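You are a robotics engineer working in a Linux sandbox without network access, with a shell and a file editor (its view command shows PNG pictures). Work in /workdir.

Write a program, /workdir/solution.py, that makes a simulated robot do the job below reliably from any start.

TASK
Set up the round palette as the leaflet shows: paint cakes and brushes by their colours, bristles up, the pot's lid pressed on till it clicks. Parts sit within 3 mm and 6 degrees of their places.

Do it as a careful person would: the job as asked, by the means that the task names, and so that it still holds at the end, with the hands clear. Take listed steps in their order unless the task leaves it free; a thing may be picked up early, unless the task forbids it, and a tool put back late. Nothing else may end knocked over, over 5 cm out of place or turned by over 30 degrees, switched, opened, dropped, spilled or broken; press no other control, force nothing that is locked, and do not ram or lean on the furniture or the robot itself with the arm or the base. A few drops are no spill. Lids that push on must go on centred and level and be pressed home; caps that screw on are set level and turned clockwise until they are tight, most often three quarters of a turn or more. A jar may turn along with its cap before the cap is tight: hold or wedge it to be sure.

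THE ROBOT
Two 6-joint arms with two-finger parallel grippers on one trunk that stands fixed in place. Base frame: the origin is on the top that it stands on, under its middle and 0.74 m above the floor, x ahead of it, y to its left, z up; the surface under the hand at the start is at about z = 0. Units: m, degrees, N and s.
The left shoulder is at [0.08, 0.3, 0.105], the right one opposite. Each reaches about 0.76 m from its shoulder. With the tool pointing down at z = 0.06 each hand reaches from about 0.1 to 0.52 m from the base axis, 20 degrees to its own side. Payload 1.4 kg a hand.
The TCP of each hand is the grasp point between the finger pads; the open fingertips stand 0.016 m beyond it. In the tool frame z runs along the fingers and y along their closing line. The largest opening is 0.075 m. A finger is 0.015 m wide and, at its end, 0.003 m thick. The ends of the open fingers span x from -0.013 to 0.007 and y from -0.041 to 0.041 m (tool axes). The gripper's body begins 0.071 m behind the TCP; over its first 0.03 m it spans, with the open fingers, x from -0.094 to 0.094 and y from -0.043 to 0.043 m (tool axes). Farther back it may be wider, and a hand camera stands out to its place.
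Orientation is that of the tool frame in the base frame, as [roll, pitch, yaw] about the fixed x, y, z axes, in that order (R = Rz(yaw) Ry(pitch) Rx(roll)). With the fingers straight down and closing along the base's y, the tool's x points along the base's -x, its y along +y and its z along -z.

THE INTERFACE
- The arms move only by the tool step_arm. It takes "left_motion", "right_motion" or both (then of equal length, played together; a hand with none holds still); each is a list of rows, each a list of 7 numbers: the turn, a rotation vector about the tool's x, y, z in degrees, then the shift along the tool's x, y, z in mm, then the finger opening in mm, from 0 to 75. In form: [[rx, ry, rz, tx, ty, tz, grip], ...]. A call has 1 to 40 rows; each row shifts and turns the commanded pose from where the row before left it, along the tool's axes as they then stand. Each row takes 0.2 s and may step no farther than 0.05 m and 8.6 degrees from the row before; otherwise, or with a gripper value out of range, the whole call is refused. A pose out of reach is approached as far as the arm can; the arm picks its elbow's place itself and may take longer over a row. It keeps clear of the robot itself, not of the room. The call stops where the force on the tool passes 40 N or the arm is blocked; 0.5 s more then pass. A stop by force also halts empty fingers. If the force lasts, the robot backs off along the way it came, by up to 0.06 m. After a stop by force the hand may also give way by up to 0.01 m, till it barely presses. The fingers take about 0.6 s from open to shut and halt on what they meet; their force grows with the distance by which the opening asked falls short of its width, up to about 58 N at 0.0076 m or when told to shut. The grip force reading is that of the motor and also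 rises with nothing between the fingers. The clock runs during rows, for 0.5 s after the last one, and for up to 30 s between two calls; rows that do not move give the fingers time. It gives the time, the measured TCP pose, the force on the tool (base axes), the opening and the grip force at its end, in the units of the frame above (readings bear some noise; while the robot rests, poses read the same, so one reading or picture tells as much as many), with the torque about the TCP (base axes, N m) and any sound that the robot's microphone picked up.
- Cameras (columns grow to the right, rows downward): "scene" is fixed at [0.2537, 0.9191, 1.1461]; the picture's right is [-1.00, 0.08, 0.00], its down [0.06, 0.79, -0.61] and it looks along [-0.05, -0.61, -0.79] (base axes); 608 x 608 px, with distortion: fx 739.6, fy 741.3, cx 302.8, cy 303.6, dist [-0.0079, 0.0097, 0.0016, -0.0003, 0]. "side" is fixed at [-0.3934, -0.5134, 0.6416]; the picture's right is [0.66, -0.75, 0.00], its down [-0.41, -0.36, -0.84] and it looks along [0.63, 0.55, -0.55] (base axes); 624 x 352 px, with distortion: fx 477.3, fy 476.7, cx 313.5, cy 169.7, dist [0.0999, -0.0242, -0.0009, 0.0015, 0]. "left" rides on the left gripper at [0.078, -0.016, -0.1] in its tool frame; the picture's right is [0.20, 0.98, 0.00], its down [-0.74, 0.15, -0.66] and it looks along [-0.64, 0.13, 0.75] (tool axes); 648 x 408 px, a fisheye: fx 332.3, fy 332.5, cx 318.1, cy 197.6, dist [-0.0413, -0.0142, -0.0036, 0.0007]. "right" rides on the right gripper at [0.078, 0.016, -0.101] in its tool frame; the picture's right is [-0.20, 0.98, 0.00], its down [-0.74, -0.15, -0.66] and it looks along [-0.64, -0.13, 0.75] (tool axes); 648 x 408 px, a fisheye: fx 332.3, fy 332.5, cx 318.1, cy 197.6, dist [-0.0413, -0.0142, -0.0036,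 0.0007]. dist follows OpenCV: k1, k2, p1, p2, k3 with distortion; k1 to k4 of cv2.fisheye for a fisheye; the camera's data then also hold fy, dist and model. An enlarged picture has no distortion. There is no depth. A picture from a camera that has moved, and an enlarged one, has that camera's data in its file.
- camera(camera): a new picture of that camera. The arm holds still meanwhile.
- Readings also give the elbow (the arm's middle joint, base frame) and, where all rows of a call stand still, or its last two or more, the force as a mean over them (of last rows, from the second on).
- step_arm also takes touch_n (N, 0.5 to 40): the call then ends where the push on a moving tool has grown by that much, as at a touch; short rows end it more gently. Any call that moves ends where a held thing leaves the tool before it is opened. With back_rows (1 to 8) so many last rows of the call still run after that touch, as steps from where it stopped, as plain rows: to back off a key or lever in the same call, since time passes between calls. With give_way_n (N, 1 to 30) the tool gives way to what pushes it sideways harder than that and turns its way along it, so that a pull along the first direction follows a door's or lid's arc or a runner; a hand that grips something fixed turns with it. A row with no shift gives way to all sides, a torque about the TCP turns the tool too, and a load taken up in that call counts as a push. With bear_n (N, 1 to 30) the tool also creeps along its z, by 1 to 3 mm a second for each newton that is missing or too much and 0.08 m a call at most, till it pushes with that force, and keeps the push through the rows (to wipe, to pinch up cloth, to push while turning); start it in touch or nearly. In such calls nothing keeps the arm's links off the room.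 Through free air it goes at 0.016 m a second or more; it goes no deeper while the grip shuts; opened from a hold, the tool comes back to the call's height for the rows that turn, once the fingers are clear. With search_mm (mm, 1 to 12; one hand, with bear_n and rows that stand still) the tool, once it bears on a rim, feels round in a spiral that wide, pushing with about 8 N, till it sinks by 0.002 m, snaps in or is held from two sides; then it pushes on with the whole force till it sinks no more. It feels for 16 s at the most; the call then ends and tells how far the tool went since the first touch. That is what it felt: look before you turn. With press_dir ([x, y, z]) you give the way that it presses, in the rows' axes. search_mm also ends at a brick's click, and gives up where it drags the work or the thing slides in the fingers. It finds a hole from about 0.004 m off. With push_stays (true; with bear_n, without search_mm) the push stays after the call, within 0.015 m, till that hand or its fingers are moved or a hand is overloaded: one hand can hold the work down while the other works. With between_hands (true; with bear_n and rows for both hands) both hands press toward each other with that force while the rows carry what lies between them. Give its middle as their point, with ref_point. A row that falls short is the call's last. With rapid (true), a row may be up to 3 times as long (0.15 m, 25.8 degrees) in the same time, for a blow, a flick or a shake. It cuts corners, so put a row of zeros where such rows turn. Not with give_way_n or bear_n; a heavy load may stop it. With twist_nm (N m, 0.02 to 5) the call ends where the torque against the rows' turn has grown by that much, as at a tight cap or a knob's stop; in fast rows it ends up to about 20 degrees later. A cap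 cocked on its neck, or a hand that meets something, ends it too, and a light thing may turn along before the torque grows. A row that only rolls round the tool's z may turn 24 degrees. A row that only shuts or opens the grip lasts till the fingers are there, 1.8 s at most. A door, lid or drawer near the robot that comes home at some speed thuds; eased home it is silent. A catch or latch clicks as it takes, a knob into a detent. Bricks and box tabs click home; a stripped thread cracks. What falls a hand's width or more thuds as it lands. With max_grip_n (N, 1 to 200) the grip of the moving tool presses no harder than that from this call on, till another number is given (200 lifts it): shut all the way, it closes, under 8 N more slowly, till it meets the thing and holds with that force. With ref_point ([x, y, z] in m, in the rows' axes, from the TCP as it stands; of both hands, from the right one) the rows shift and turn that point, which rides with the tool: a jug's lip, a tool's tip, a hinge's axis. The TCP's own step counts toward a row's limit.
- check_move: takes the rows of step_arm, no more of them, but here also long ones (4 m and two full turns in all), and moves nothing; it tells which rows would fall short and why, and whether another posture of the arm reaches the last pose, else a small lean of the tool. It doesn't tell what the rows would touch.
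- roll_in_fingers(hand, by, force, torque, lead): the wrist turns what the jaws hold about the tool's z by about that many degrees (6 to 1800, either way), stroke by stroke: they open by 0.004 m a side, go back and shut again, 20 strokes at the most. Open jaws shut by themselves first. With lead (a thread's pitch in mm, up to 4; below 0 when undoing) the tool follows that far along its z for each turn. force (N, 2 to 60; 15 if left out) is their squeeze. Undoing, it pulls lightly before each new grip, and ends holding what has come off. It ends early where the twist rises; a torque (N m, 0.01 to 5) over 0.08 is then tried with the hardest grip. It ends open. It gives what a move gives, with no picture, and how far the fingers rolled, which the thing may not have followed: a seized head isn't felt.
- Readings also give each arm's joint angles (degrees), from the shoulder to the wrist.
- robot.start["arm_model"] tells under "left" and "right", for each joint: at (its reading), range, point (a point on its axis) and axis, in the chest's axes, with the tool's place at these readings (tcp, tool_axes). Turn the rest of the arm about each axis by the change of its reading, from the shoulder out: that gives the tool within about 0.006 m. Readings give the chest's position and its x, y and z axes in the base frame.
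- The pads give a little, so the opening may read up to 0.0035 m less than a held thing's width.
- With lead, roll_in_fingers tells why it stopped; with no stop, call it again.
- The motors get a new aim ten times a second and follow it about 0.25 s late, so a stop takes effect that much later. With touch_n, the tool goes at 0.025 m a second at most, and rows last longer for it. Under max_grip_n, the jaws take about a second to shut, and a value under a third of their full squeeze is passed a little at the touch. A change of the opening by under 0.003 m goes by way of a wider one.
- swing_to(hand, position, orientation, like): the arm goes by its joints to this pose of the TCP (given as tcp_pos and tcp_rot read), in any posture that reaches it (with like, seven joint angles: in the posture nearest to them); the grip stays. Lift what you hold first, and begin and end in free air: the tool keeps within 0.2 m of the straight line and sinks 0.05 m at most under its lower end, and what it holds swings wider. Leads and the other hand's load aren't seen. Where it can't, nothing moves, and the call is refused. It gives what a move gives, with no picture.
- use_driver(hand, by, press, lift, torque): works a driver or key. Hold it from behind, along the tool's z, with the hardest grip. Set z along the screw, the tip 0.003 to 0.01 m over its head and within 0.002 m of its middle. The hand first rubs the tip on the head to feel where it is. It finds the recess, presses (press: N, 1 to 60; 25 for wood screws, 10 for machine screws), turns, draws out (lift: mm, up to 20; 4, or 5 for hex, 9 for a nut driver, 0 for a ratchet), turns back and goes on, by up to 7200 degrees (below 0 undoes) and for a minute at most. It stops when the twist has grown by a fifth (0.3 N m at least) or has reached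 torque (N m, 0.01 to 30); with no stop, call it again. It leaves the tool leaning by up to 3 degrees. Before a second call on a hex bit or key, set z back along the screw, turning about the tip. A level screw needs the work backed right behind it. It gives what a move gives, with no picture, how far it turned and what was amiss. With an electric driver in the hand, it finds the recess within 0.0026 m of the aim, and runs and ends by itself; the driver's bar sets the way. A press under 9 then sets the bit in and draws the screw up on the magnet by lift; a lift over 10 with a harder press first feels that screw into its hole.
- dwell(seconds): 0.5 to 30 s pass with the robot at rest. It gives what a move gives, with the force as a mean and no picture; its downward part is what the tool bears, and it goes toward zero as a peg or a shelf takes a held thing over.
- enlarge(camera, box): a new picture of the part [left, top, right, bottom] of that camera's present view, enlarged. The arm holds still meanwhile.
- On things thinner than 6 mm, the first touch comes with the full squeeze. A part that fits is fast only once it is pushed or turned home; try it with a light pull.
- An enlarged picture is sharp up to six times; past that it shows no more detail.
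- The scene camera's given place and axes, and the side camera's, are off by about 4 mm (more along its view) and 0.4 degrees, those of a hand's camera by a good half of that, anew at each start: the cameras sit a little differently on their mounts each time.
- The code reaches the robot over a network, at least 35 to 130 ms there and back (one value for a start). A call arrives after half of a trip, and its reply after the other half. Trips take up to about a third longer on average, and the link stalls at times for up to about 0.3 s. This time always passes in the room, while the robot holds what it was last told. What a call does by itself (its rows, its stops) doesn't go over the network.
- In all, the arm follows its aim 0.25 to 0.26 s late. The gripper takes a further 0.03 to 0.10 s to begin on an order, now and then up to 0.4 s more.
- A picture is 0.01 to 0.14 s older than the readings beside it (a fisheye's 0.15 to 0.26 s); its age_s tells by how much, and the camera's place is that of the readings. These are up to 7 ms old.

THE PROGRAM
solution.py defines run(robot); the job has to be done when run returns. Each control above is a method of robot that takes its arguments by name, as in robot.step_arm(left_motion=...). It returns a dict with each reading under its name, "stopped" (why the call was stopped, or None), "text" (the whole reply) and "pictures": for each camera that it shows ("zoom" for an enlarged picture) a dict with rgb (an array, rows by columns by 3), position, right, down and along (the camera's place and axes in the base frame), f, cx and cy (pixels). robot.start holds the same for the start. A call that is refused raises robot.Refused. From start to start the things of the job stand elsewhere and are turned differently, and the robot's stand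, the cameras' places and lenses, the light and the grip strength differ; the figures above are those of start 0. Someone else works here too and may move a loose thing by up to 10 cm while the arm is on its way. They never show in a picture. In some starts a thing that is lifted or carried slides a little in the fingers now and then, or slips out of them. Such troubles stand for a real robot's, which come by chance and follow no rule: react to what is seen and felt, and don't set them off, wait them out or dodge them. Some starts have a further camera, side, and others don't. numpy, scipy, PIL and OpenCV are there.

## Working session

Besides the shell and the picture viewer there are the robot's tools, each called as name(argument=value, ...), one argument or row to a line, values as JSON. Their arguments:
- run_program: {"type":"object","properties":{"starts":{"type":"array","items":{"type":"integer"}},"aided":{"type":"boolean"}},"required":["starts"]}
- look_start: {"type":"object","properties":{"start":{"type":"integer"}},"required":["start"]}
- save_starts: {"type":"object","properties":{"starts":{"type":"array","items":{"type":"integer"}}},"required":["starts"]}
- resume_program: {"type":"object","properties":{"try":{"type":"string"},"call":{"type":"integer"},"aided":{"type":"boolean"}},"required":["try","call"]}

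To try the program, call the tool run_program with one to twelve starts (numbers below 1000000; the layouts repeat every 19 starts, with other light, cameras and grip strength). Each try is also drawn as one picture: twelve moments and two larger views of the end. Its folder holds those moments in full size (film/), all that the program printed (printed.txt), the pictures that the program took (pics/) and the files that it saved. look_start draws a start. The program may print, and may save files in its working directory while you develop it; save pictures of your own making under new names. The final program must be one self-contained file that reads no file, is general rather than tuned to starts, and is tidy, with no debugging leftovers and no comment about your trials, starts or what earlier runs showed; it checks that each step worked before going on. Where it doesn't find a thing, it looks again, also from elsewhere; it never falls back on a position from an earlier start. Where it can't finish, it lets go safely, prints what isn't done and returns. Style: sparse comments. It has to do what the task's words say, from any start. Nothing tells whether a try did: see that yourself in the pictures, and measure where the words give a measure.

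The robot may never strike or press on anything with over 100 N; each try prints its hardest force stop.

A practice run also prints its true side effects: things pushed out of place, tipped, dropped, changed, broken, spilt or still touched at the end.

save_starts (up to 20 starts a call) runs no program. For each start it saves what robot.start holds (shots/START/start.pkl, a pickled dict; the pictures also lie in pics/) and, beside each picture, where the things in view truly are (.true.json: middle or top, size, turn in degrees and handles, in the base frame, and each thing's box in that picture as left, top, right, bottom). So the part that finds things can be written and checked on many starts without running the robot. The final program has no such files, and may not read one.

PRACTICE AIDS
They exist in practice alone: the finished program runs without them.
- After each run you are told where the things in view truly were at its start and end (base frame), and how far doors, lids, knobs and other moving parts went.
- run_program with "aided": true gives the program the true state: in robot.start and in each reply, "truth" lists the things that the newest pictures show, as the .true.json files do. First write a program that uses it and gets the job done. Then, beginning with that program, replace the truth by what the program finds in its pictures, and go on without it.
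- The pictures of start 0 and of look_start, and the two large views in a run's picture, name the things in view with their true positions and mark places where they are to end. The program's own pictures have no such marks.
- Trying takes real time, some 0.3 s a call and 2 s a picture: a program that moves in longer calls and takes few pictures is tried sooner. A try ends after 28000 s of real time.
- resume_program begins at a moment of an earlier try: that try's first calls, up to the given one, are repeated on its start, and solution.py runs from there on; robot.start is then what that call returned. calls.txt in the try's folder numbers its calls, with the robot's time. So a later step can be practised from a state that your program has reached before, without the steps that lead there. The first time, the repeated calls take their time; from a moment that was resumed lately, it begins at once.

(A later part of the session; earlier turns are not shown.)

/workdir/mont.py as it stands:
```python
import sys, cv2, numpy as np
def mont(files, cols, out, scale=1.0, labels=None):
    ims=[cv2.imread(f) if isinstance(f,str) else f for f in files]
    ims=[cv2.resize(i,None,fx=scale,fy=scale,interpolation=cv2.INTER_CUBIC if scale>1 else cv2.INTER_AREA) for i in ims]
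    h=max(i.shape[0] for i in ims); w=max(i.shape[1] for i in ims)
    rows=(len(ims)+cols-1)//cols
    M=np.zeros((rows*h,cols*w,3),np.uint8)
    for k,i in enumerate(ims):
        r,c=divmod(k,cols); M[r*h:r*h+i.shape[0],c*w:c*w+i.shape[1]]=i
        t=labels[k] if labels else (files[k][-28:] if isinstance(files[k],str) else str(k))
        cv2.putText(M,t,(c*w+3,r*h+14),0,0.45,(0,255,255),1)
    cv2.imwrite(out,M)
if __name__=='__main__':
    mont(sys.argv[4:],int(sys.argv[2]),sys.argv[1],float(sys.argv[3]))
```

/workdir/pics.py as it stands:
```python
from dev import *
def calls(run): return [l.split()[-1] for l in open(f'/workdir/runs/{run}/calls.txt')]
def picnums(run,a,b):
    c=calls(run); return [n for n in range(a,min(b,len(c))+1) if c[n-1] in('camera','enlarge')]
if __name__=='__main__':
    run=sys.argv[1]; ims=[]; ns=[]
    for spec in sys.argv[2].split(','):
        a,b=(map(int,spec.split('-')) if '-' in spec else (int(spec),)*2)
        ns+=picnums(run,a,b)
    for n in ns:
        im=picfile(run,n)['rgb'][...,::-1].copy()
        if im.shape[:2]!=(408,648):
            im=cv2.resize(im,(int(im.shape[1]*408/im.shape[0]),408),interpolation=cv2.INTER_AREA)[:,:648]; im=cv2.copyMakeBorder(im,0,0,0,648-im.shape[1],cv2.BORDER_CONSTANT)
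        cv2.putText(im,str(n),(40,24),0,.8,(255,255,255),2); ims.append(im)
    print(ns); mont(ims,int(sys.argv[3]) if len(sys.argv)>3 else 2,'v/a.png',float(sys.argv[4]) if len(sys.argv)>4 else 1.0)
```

View /workdir/v/a.png

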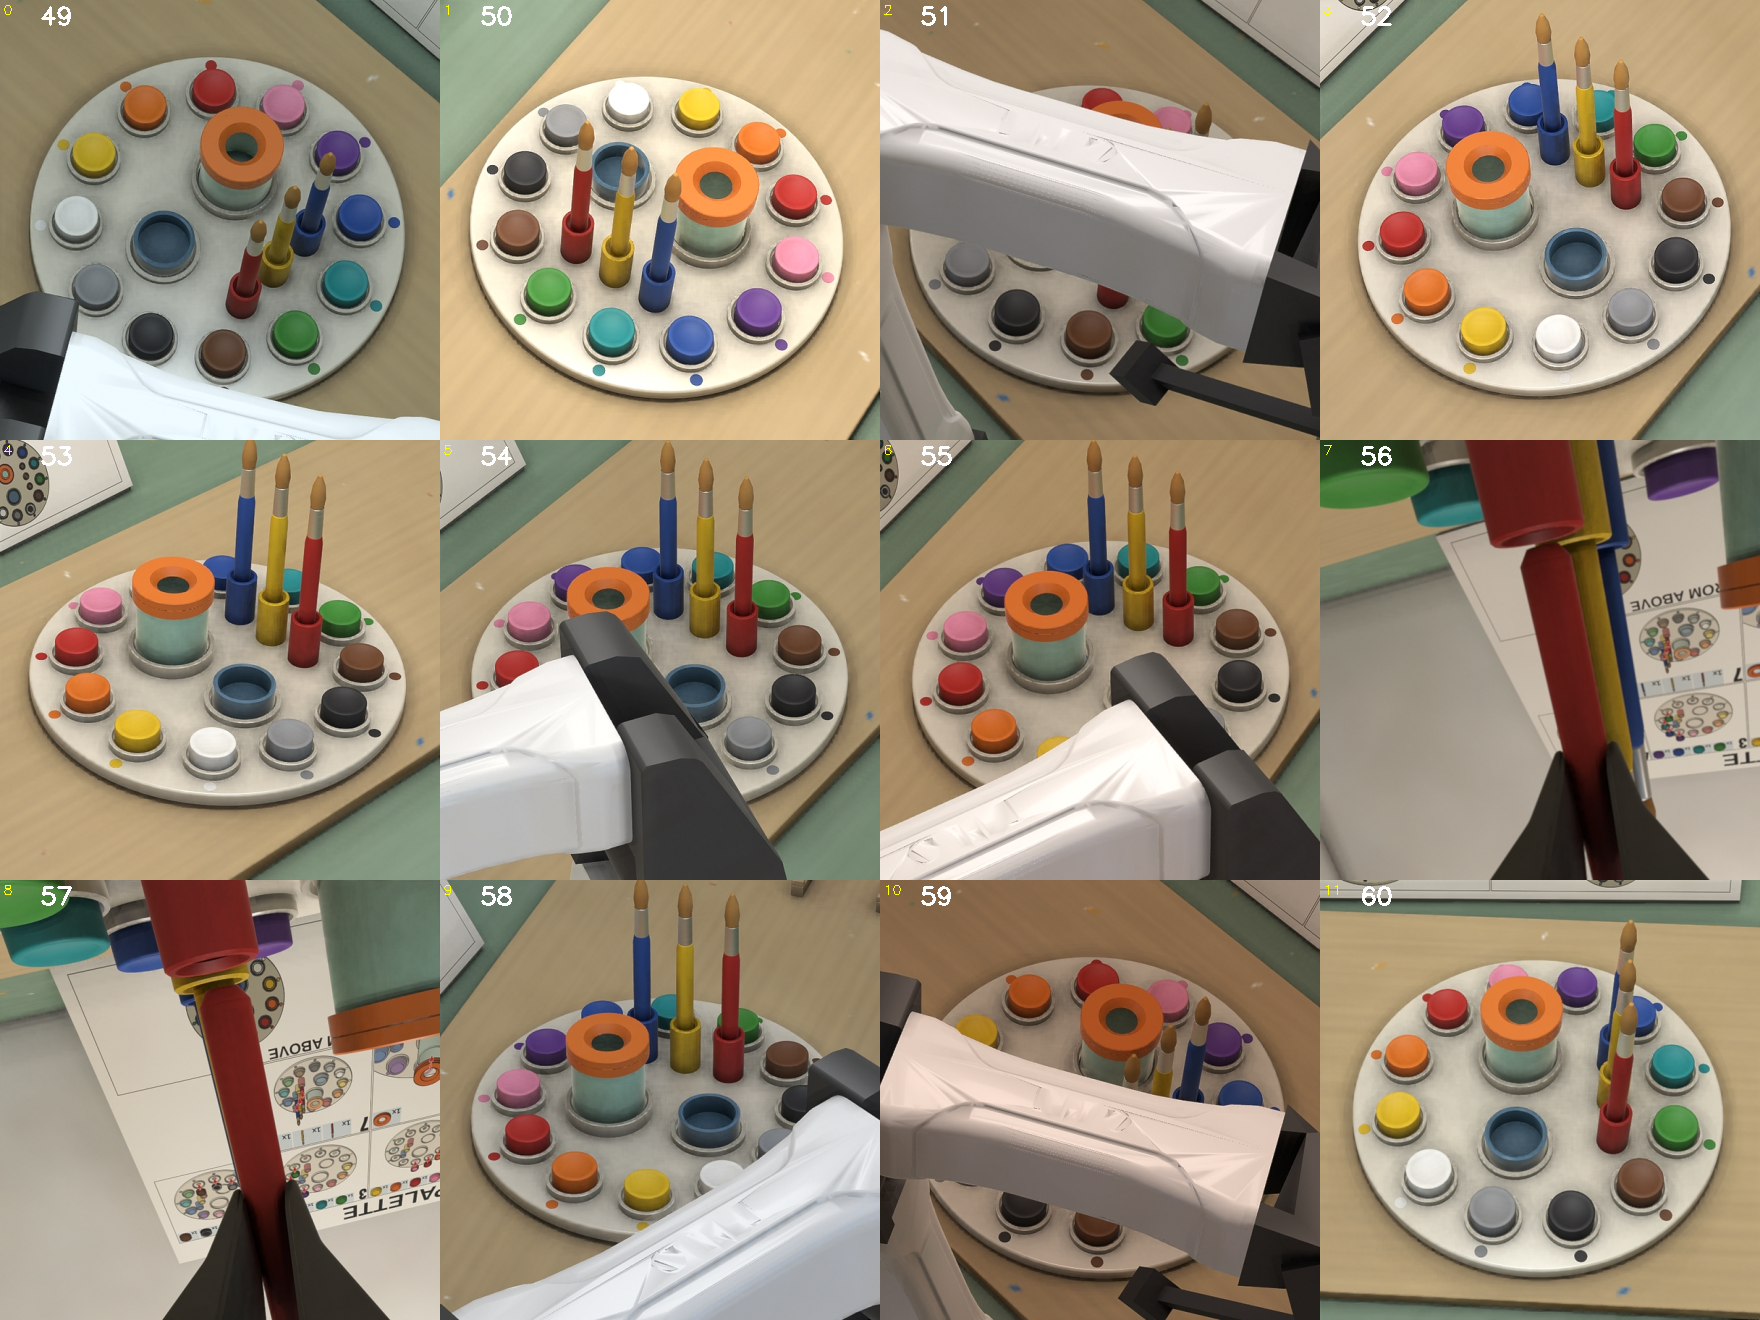

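View /workdir/runs/018_start49/film.png

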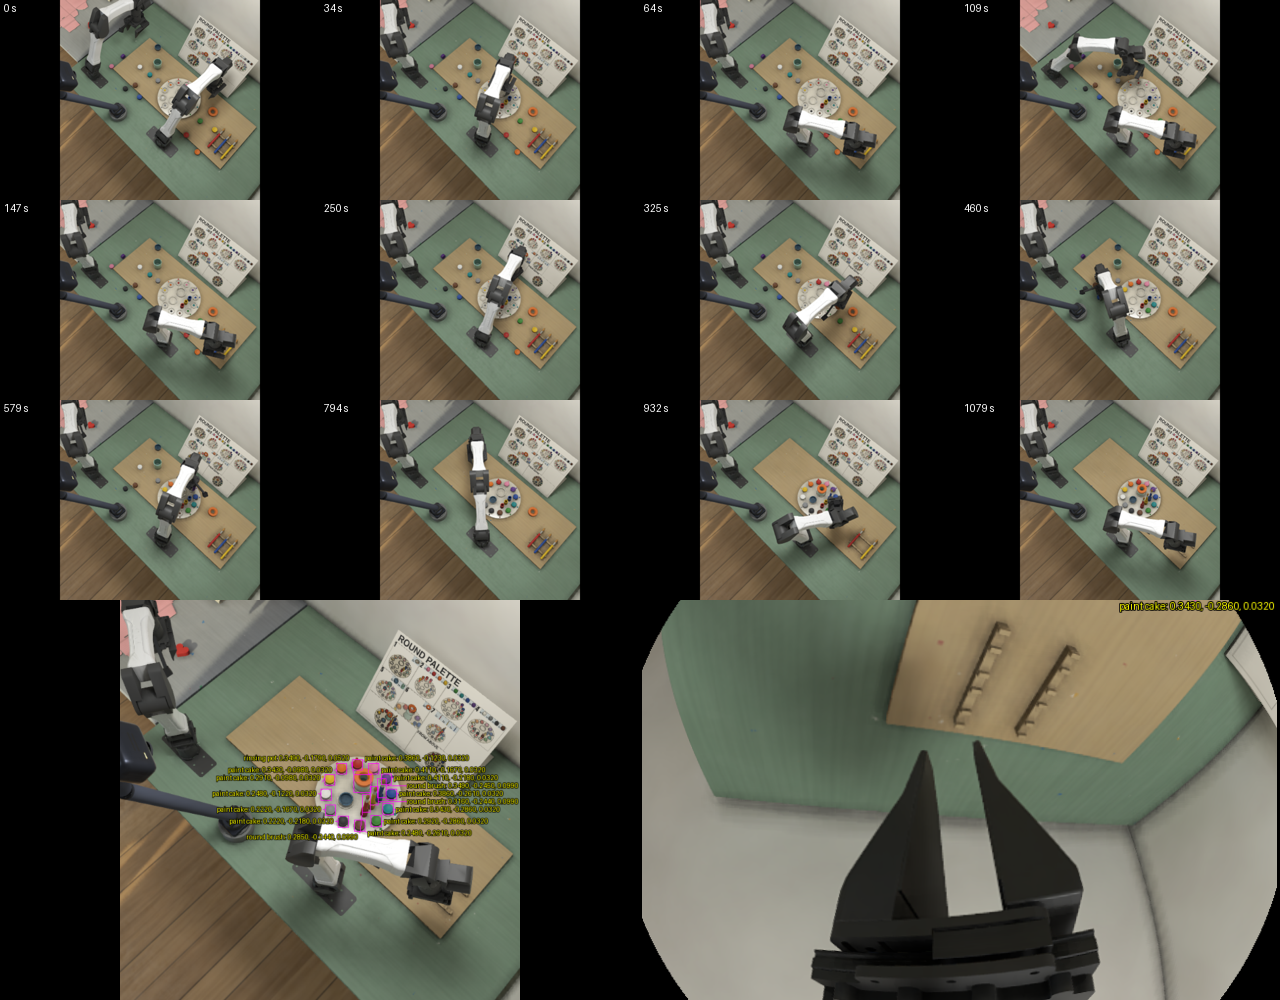

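```bash
cd /workdir; python3 - <<'E'
import glob,json,os,cv2,numpy as np
from mont import mont
ims=[]
for k in (51,56,57,59):
    fs=sorted(glob.glob(f'runs/018_start{k}/pics/*.png'),key=lambda f:int(os.path.basename(f).split('_')[0]))
    for f in fs[-3:]:
        im=cv2.imread(f); im=cv2.resize(im,(int(im.shape[1]*340/im.shape[0]),340),interpolation=cv2.INTER_AREA)[:,:560]
        cv2.putText(im,str(k)+' '+os.path.basename(f),(40,24),0,.6,(255,255,255),2); ims.append(im)
mont(ims,3,'v/a.png',1.0)
E
```

```text
(no output)
```

View /workdir/v/a.png

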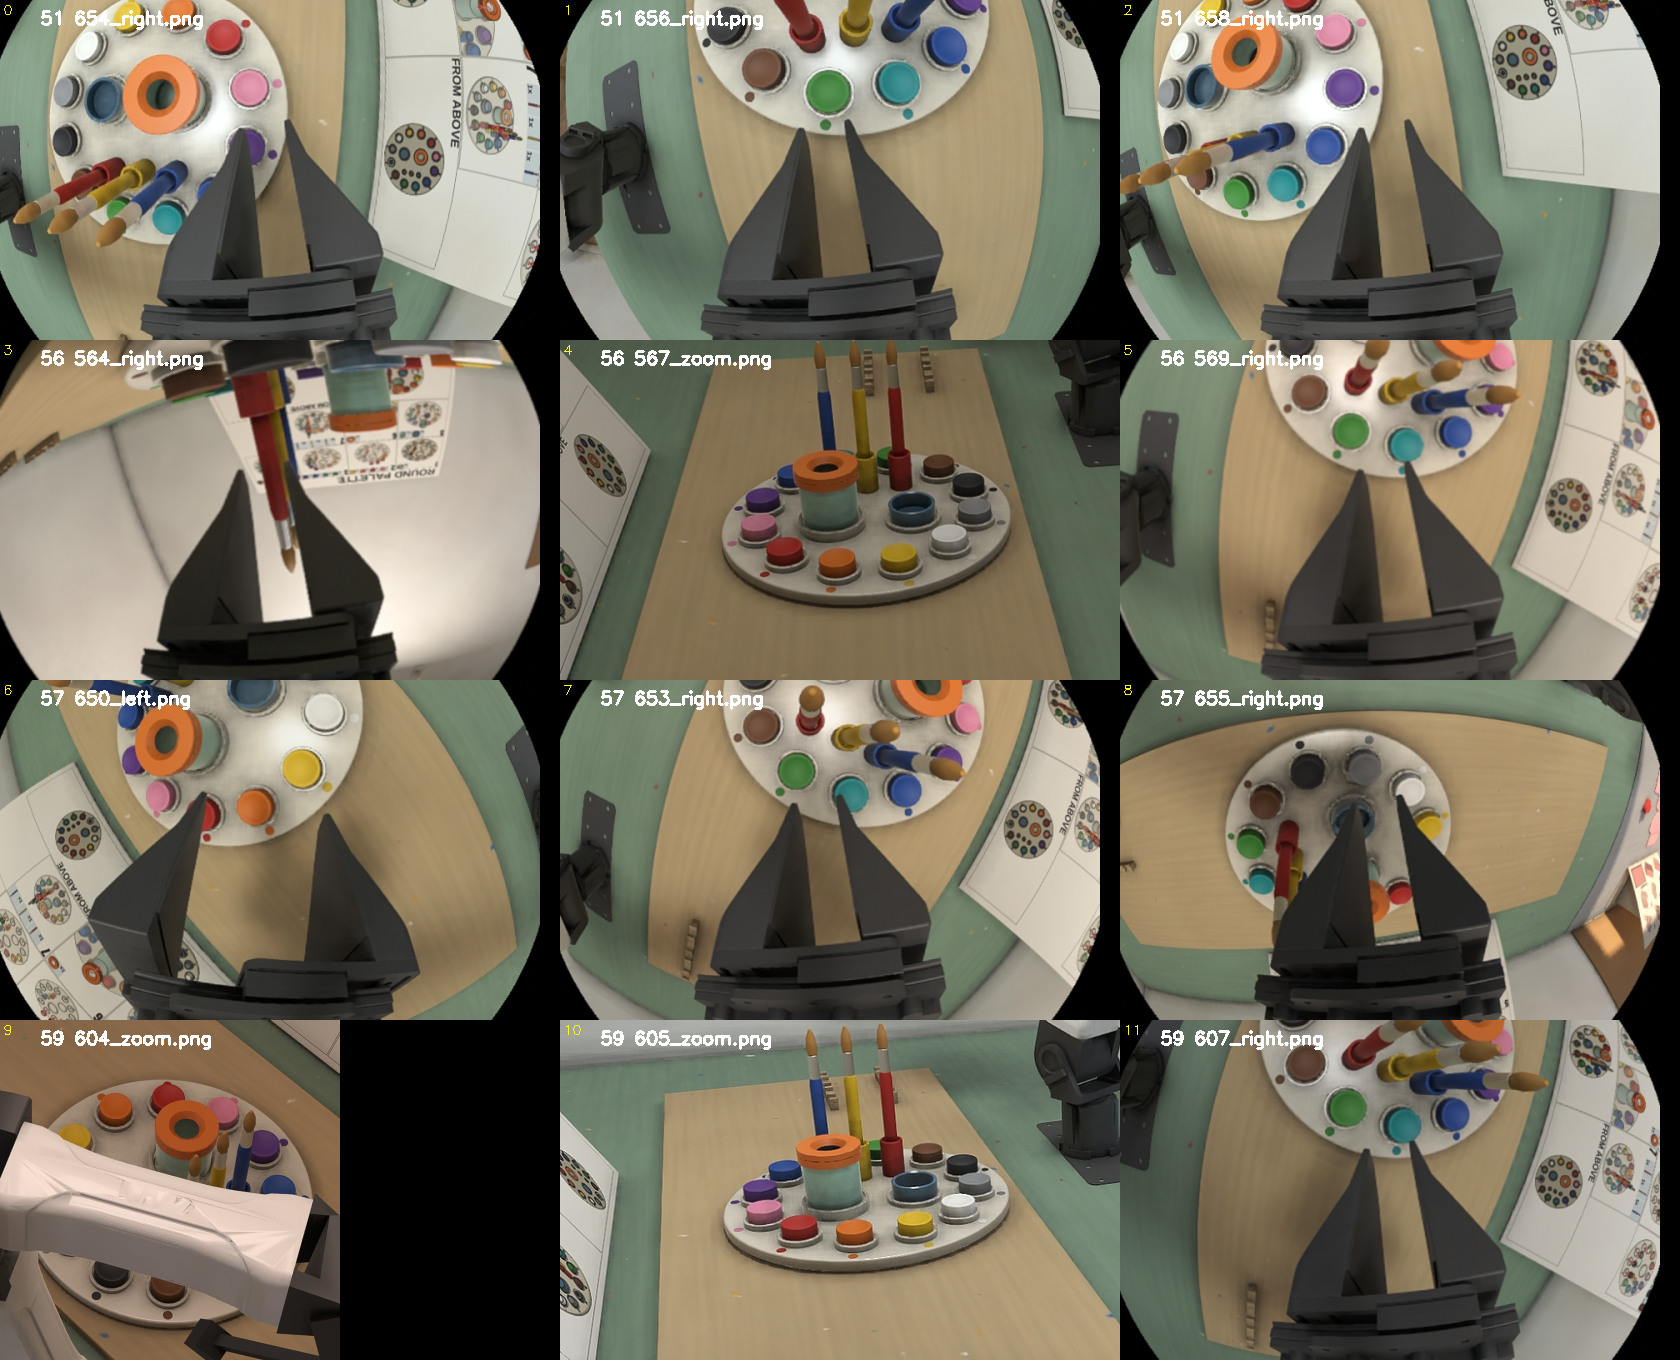

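```bash
cd /workdir; cat > lastp.py <<'E'
import glob,json,os,sys,cv2,numpy as np
from mont import mont
def pics(run): return sorted(glob.glob(f'runs/{run}/pics/*.png'),key=lambda f:int(os.path.basename(f).split('_')[0]))
E
python3 - <<'E'
from lastp import *
ims=[]
def crop(f,x,y,h,lab):
    im=cv2.imread(f); im=cv2.copyMakeBorder(im,h,h,h,h,cv2.BORDER_CONSTANT)[y:y+2*h,x:x+2*h]; im=cv2.resize(im,(360,360),interpolation=cv2.INTER_CUBIC); im=np.uint8(255*(im/255)**.6); cv2.putText(im,lab,(30,24),0,.6,(255,255,255),2); return im
ims.append(crop('runs/018_start57/pics/653_right.png',244,54,45,'57 brown'))
ims.append(crop('runs/018_start54/pics/575_zoom.png',110,400,70,'54 orange'))
ims.append(crop('runs/018_start52/pics/645_zoom.png',548,360,55,'52 black'))
ims.append(crop('runs/018_start51/pics/652_zoom.png',190,430,55,'51 black'))
mont(ims,4,'v/b.png',1.0)
E
grep -n "" runs/018_start49/calls.txt | sed -n 520,568p | awk '{printf "%s:%s ",$1,$NF}'; python3 pics.py 018_start49 520-545 4 0.6
```

```text
520:520:step_arm 521:521:step_arm 522:522:step_arm 523:523:step_arm 524:524:camera 525:525:enlarge 526:526:step_arm 527:527:step_arm 528:528:step_arm 529:529:enlarge 530:530:step_arm 531:531:camera 532:532:step_arm 533:533:camera 534:534:step_arm 535:535:camera 536:536:step_arm 537:537:camera 538:538:step_arm 539:539:camera 540:540:step_arm 541:541:step_arm 542:542:step_arm 543:543:step_arm 544:544:step_arm 545:545:camera 546:546:enlarge 547:547:step_arm 548:548:enlarge 549:549:step_arm 550:550:enlarge 551:551:step_arm 552:552:enlarge 553:553:step_arm 554:554:enlarge 555:555:step_arm 556:556:step_arm 557:557:step_arm 558:558:step_arm 559:559:step_arm 560:560:step_arm 561:561:step_arm 562:562:camera 563:563:step_arm 564:564:step_arm 565:565:enlarge 566:566:step_arm 567:567:camera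 568:568:step_arm [524, 525, 529, 531, 533, 535, 537, 539, 545]
```

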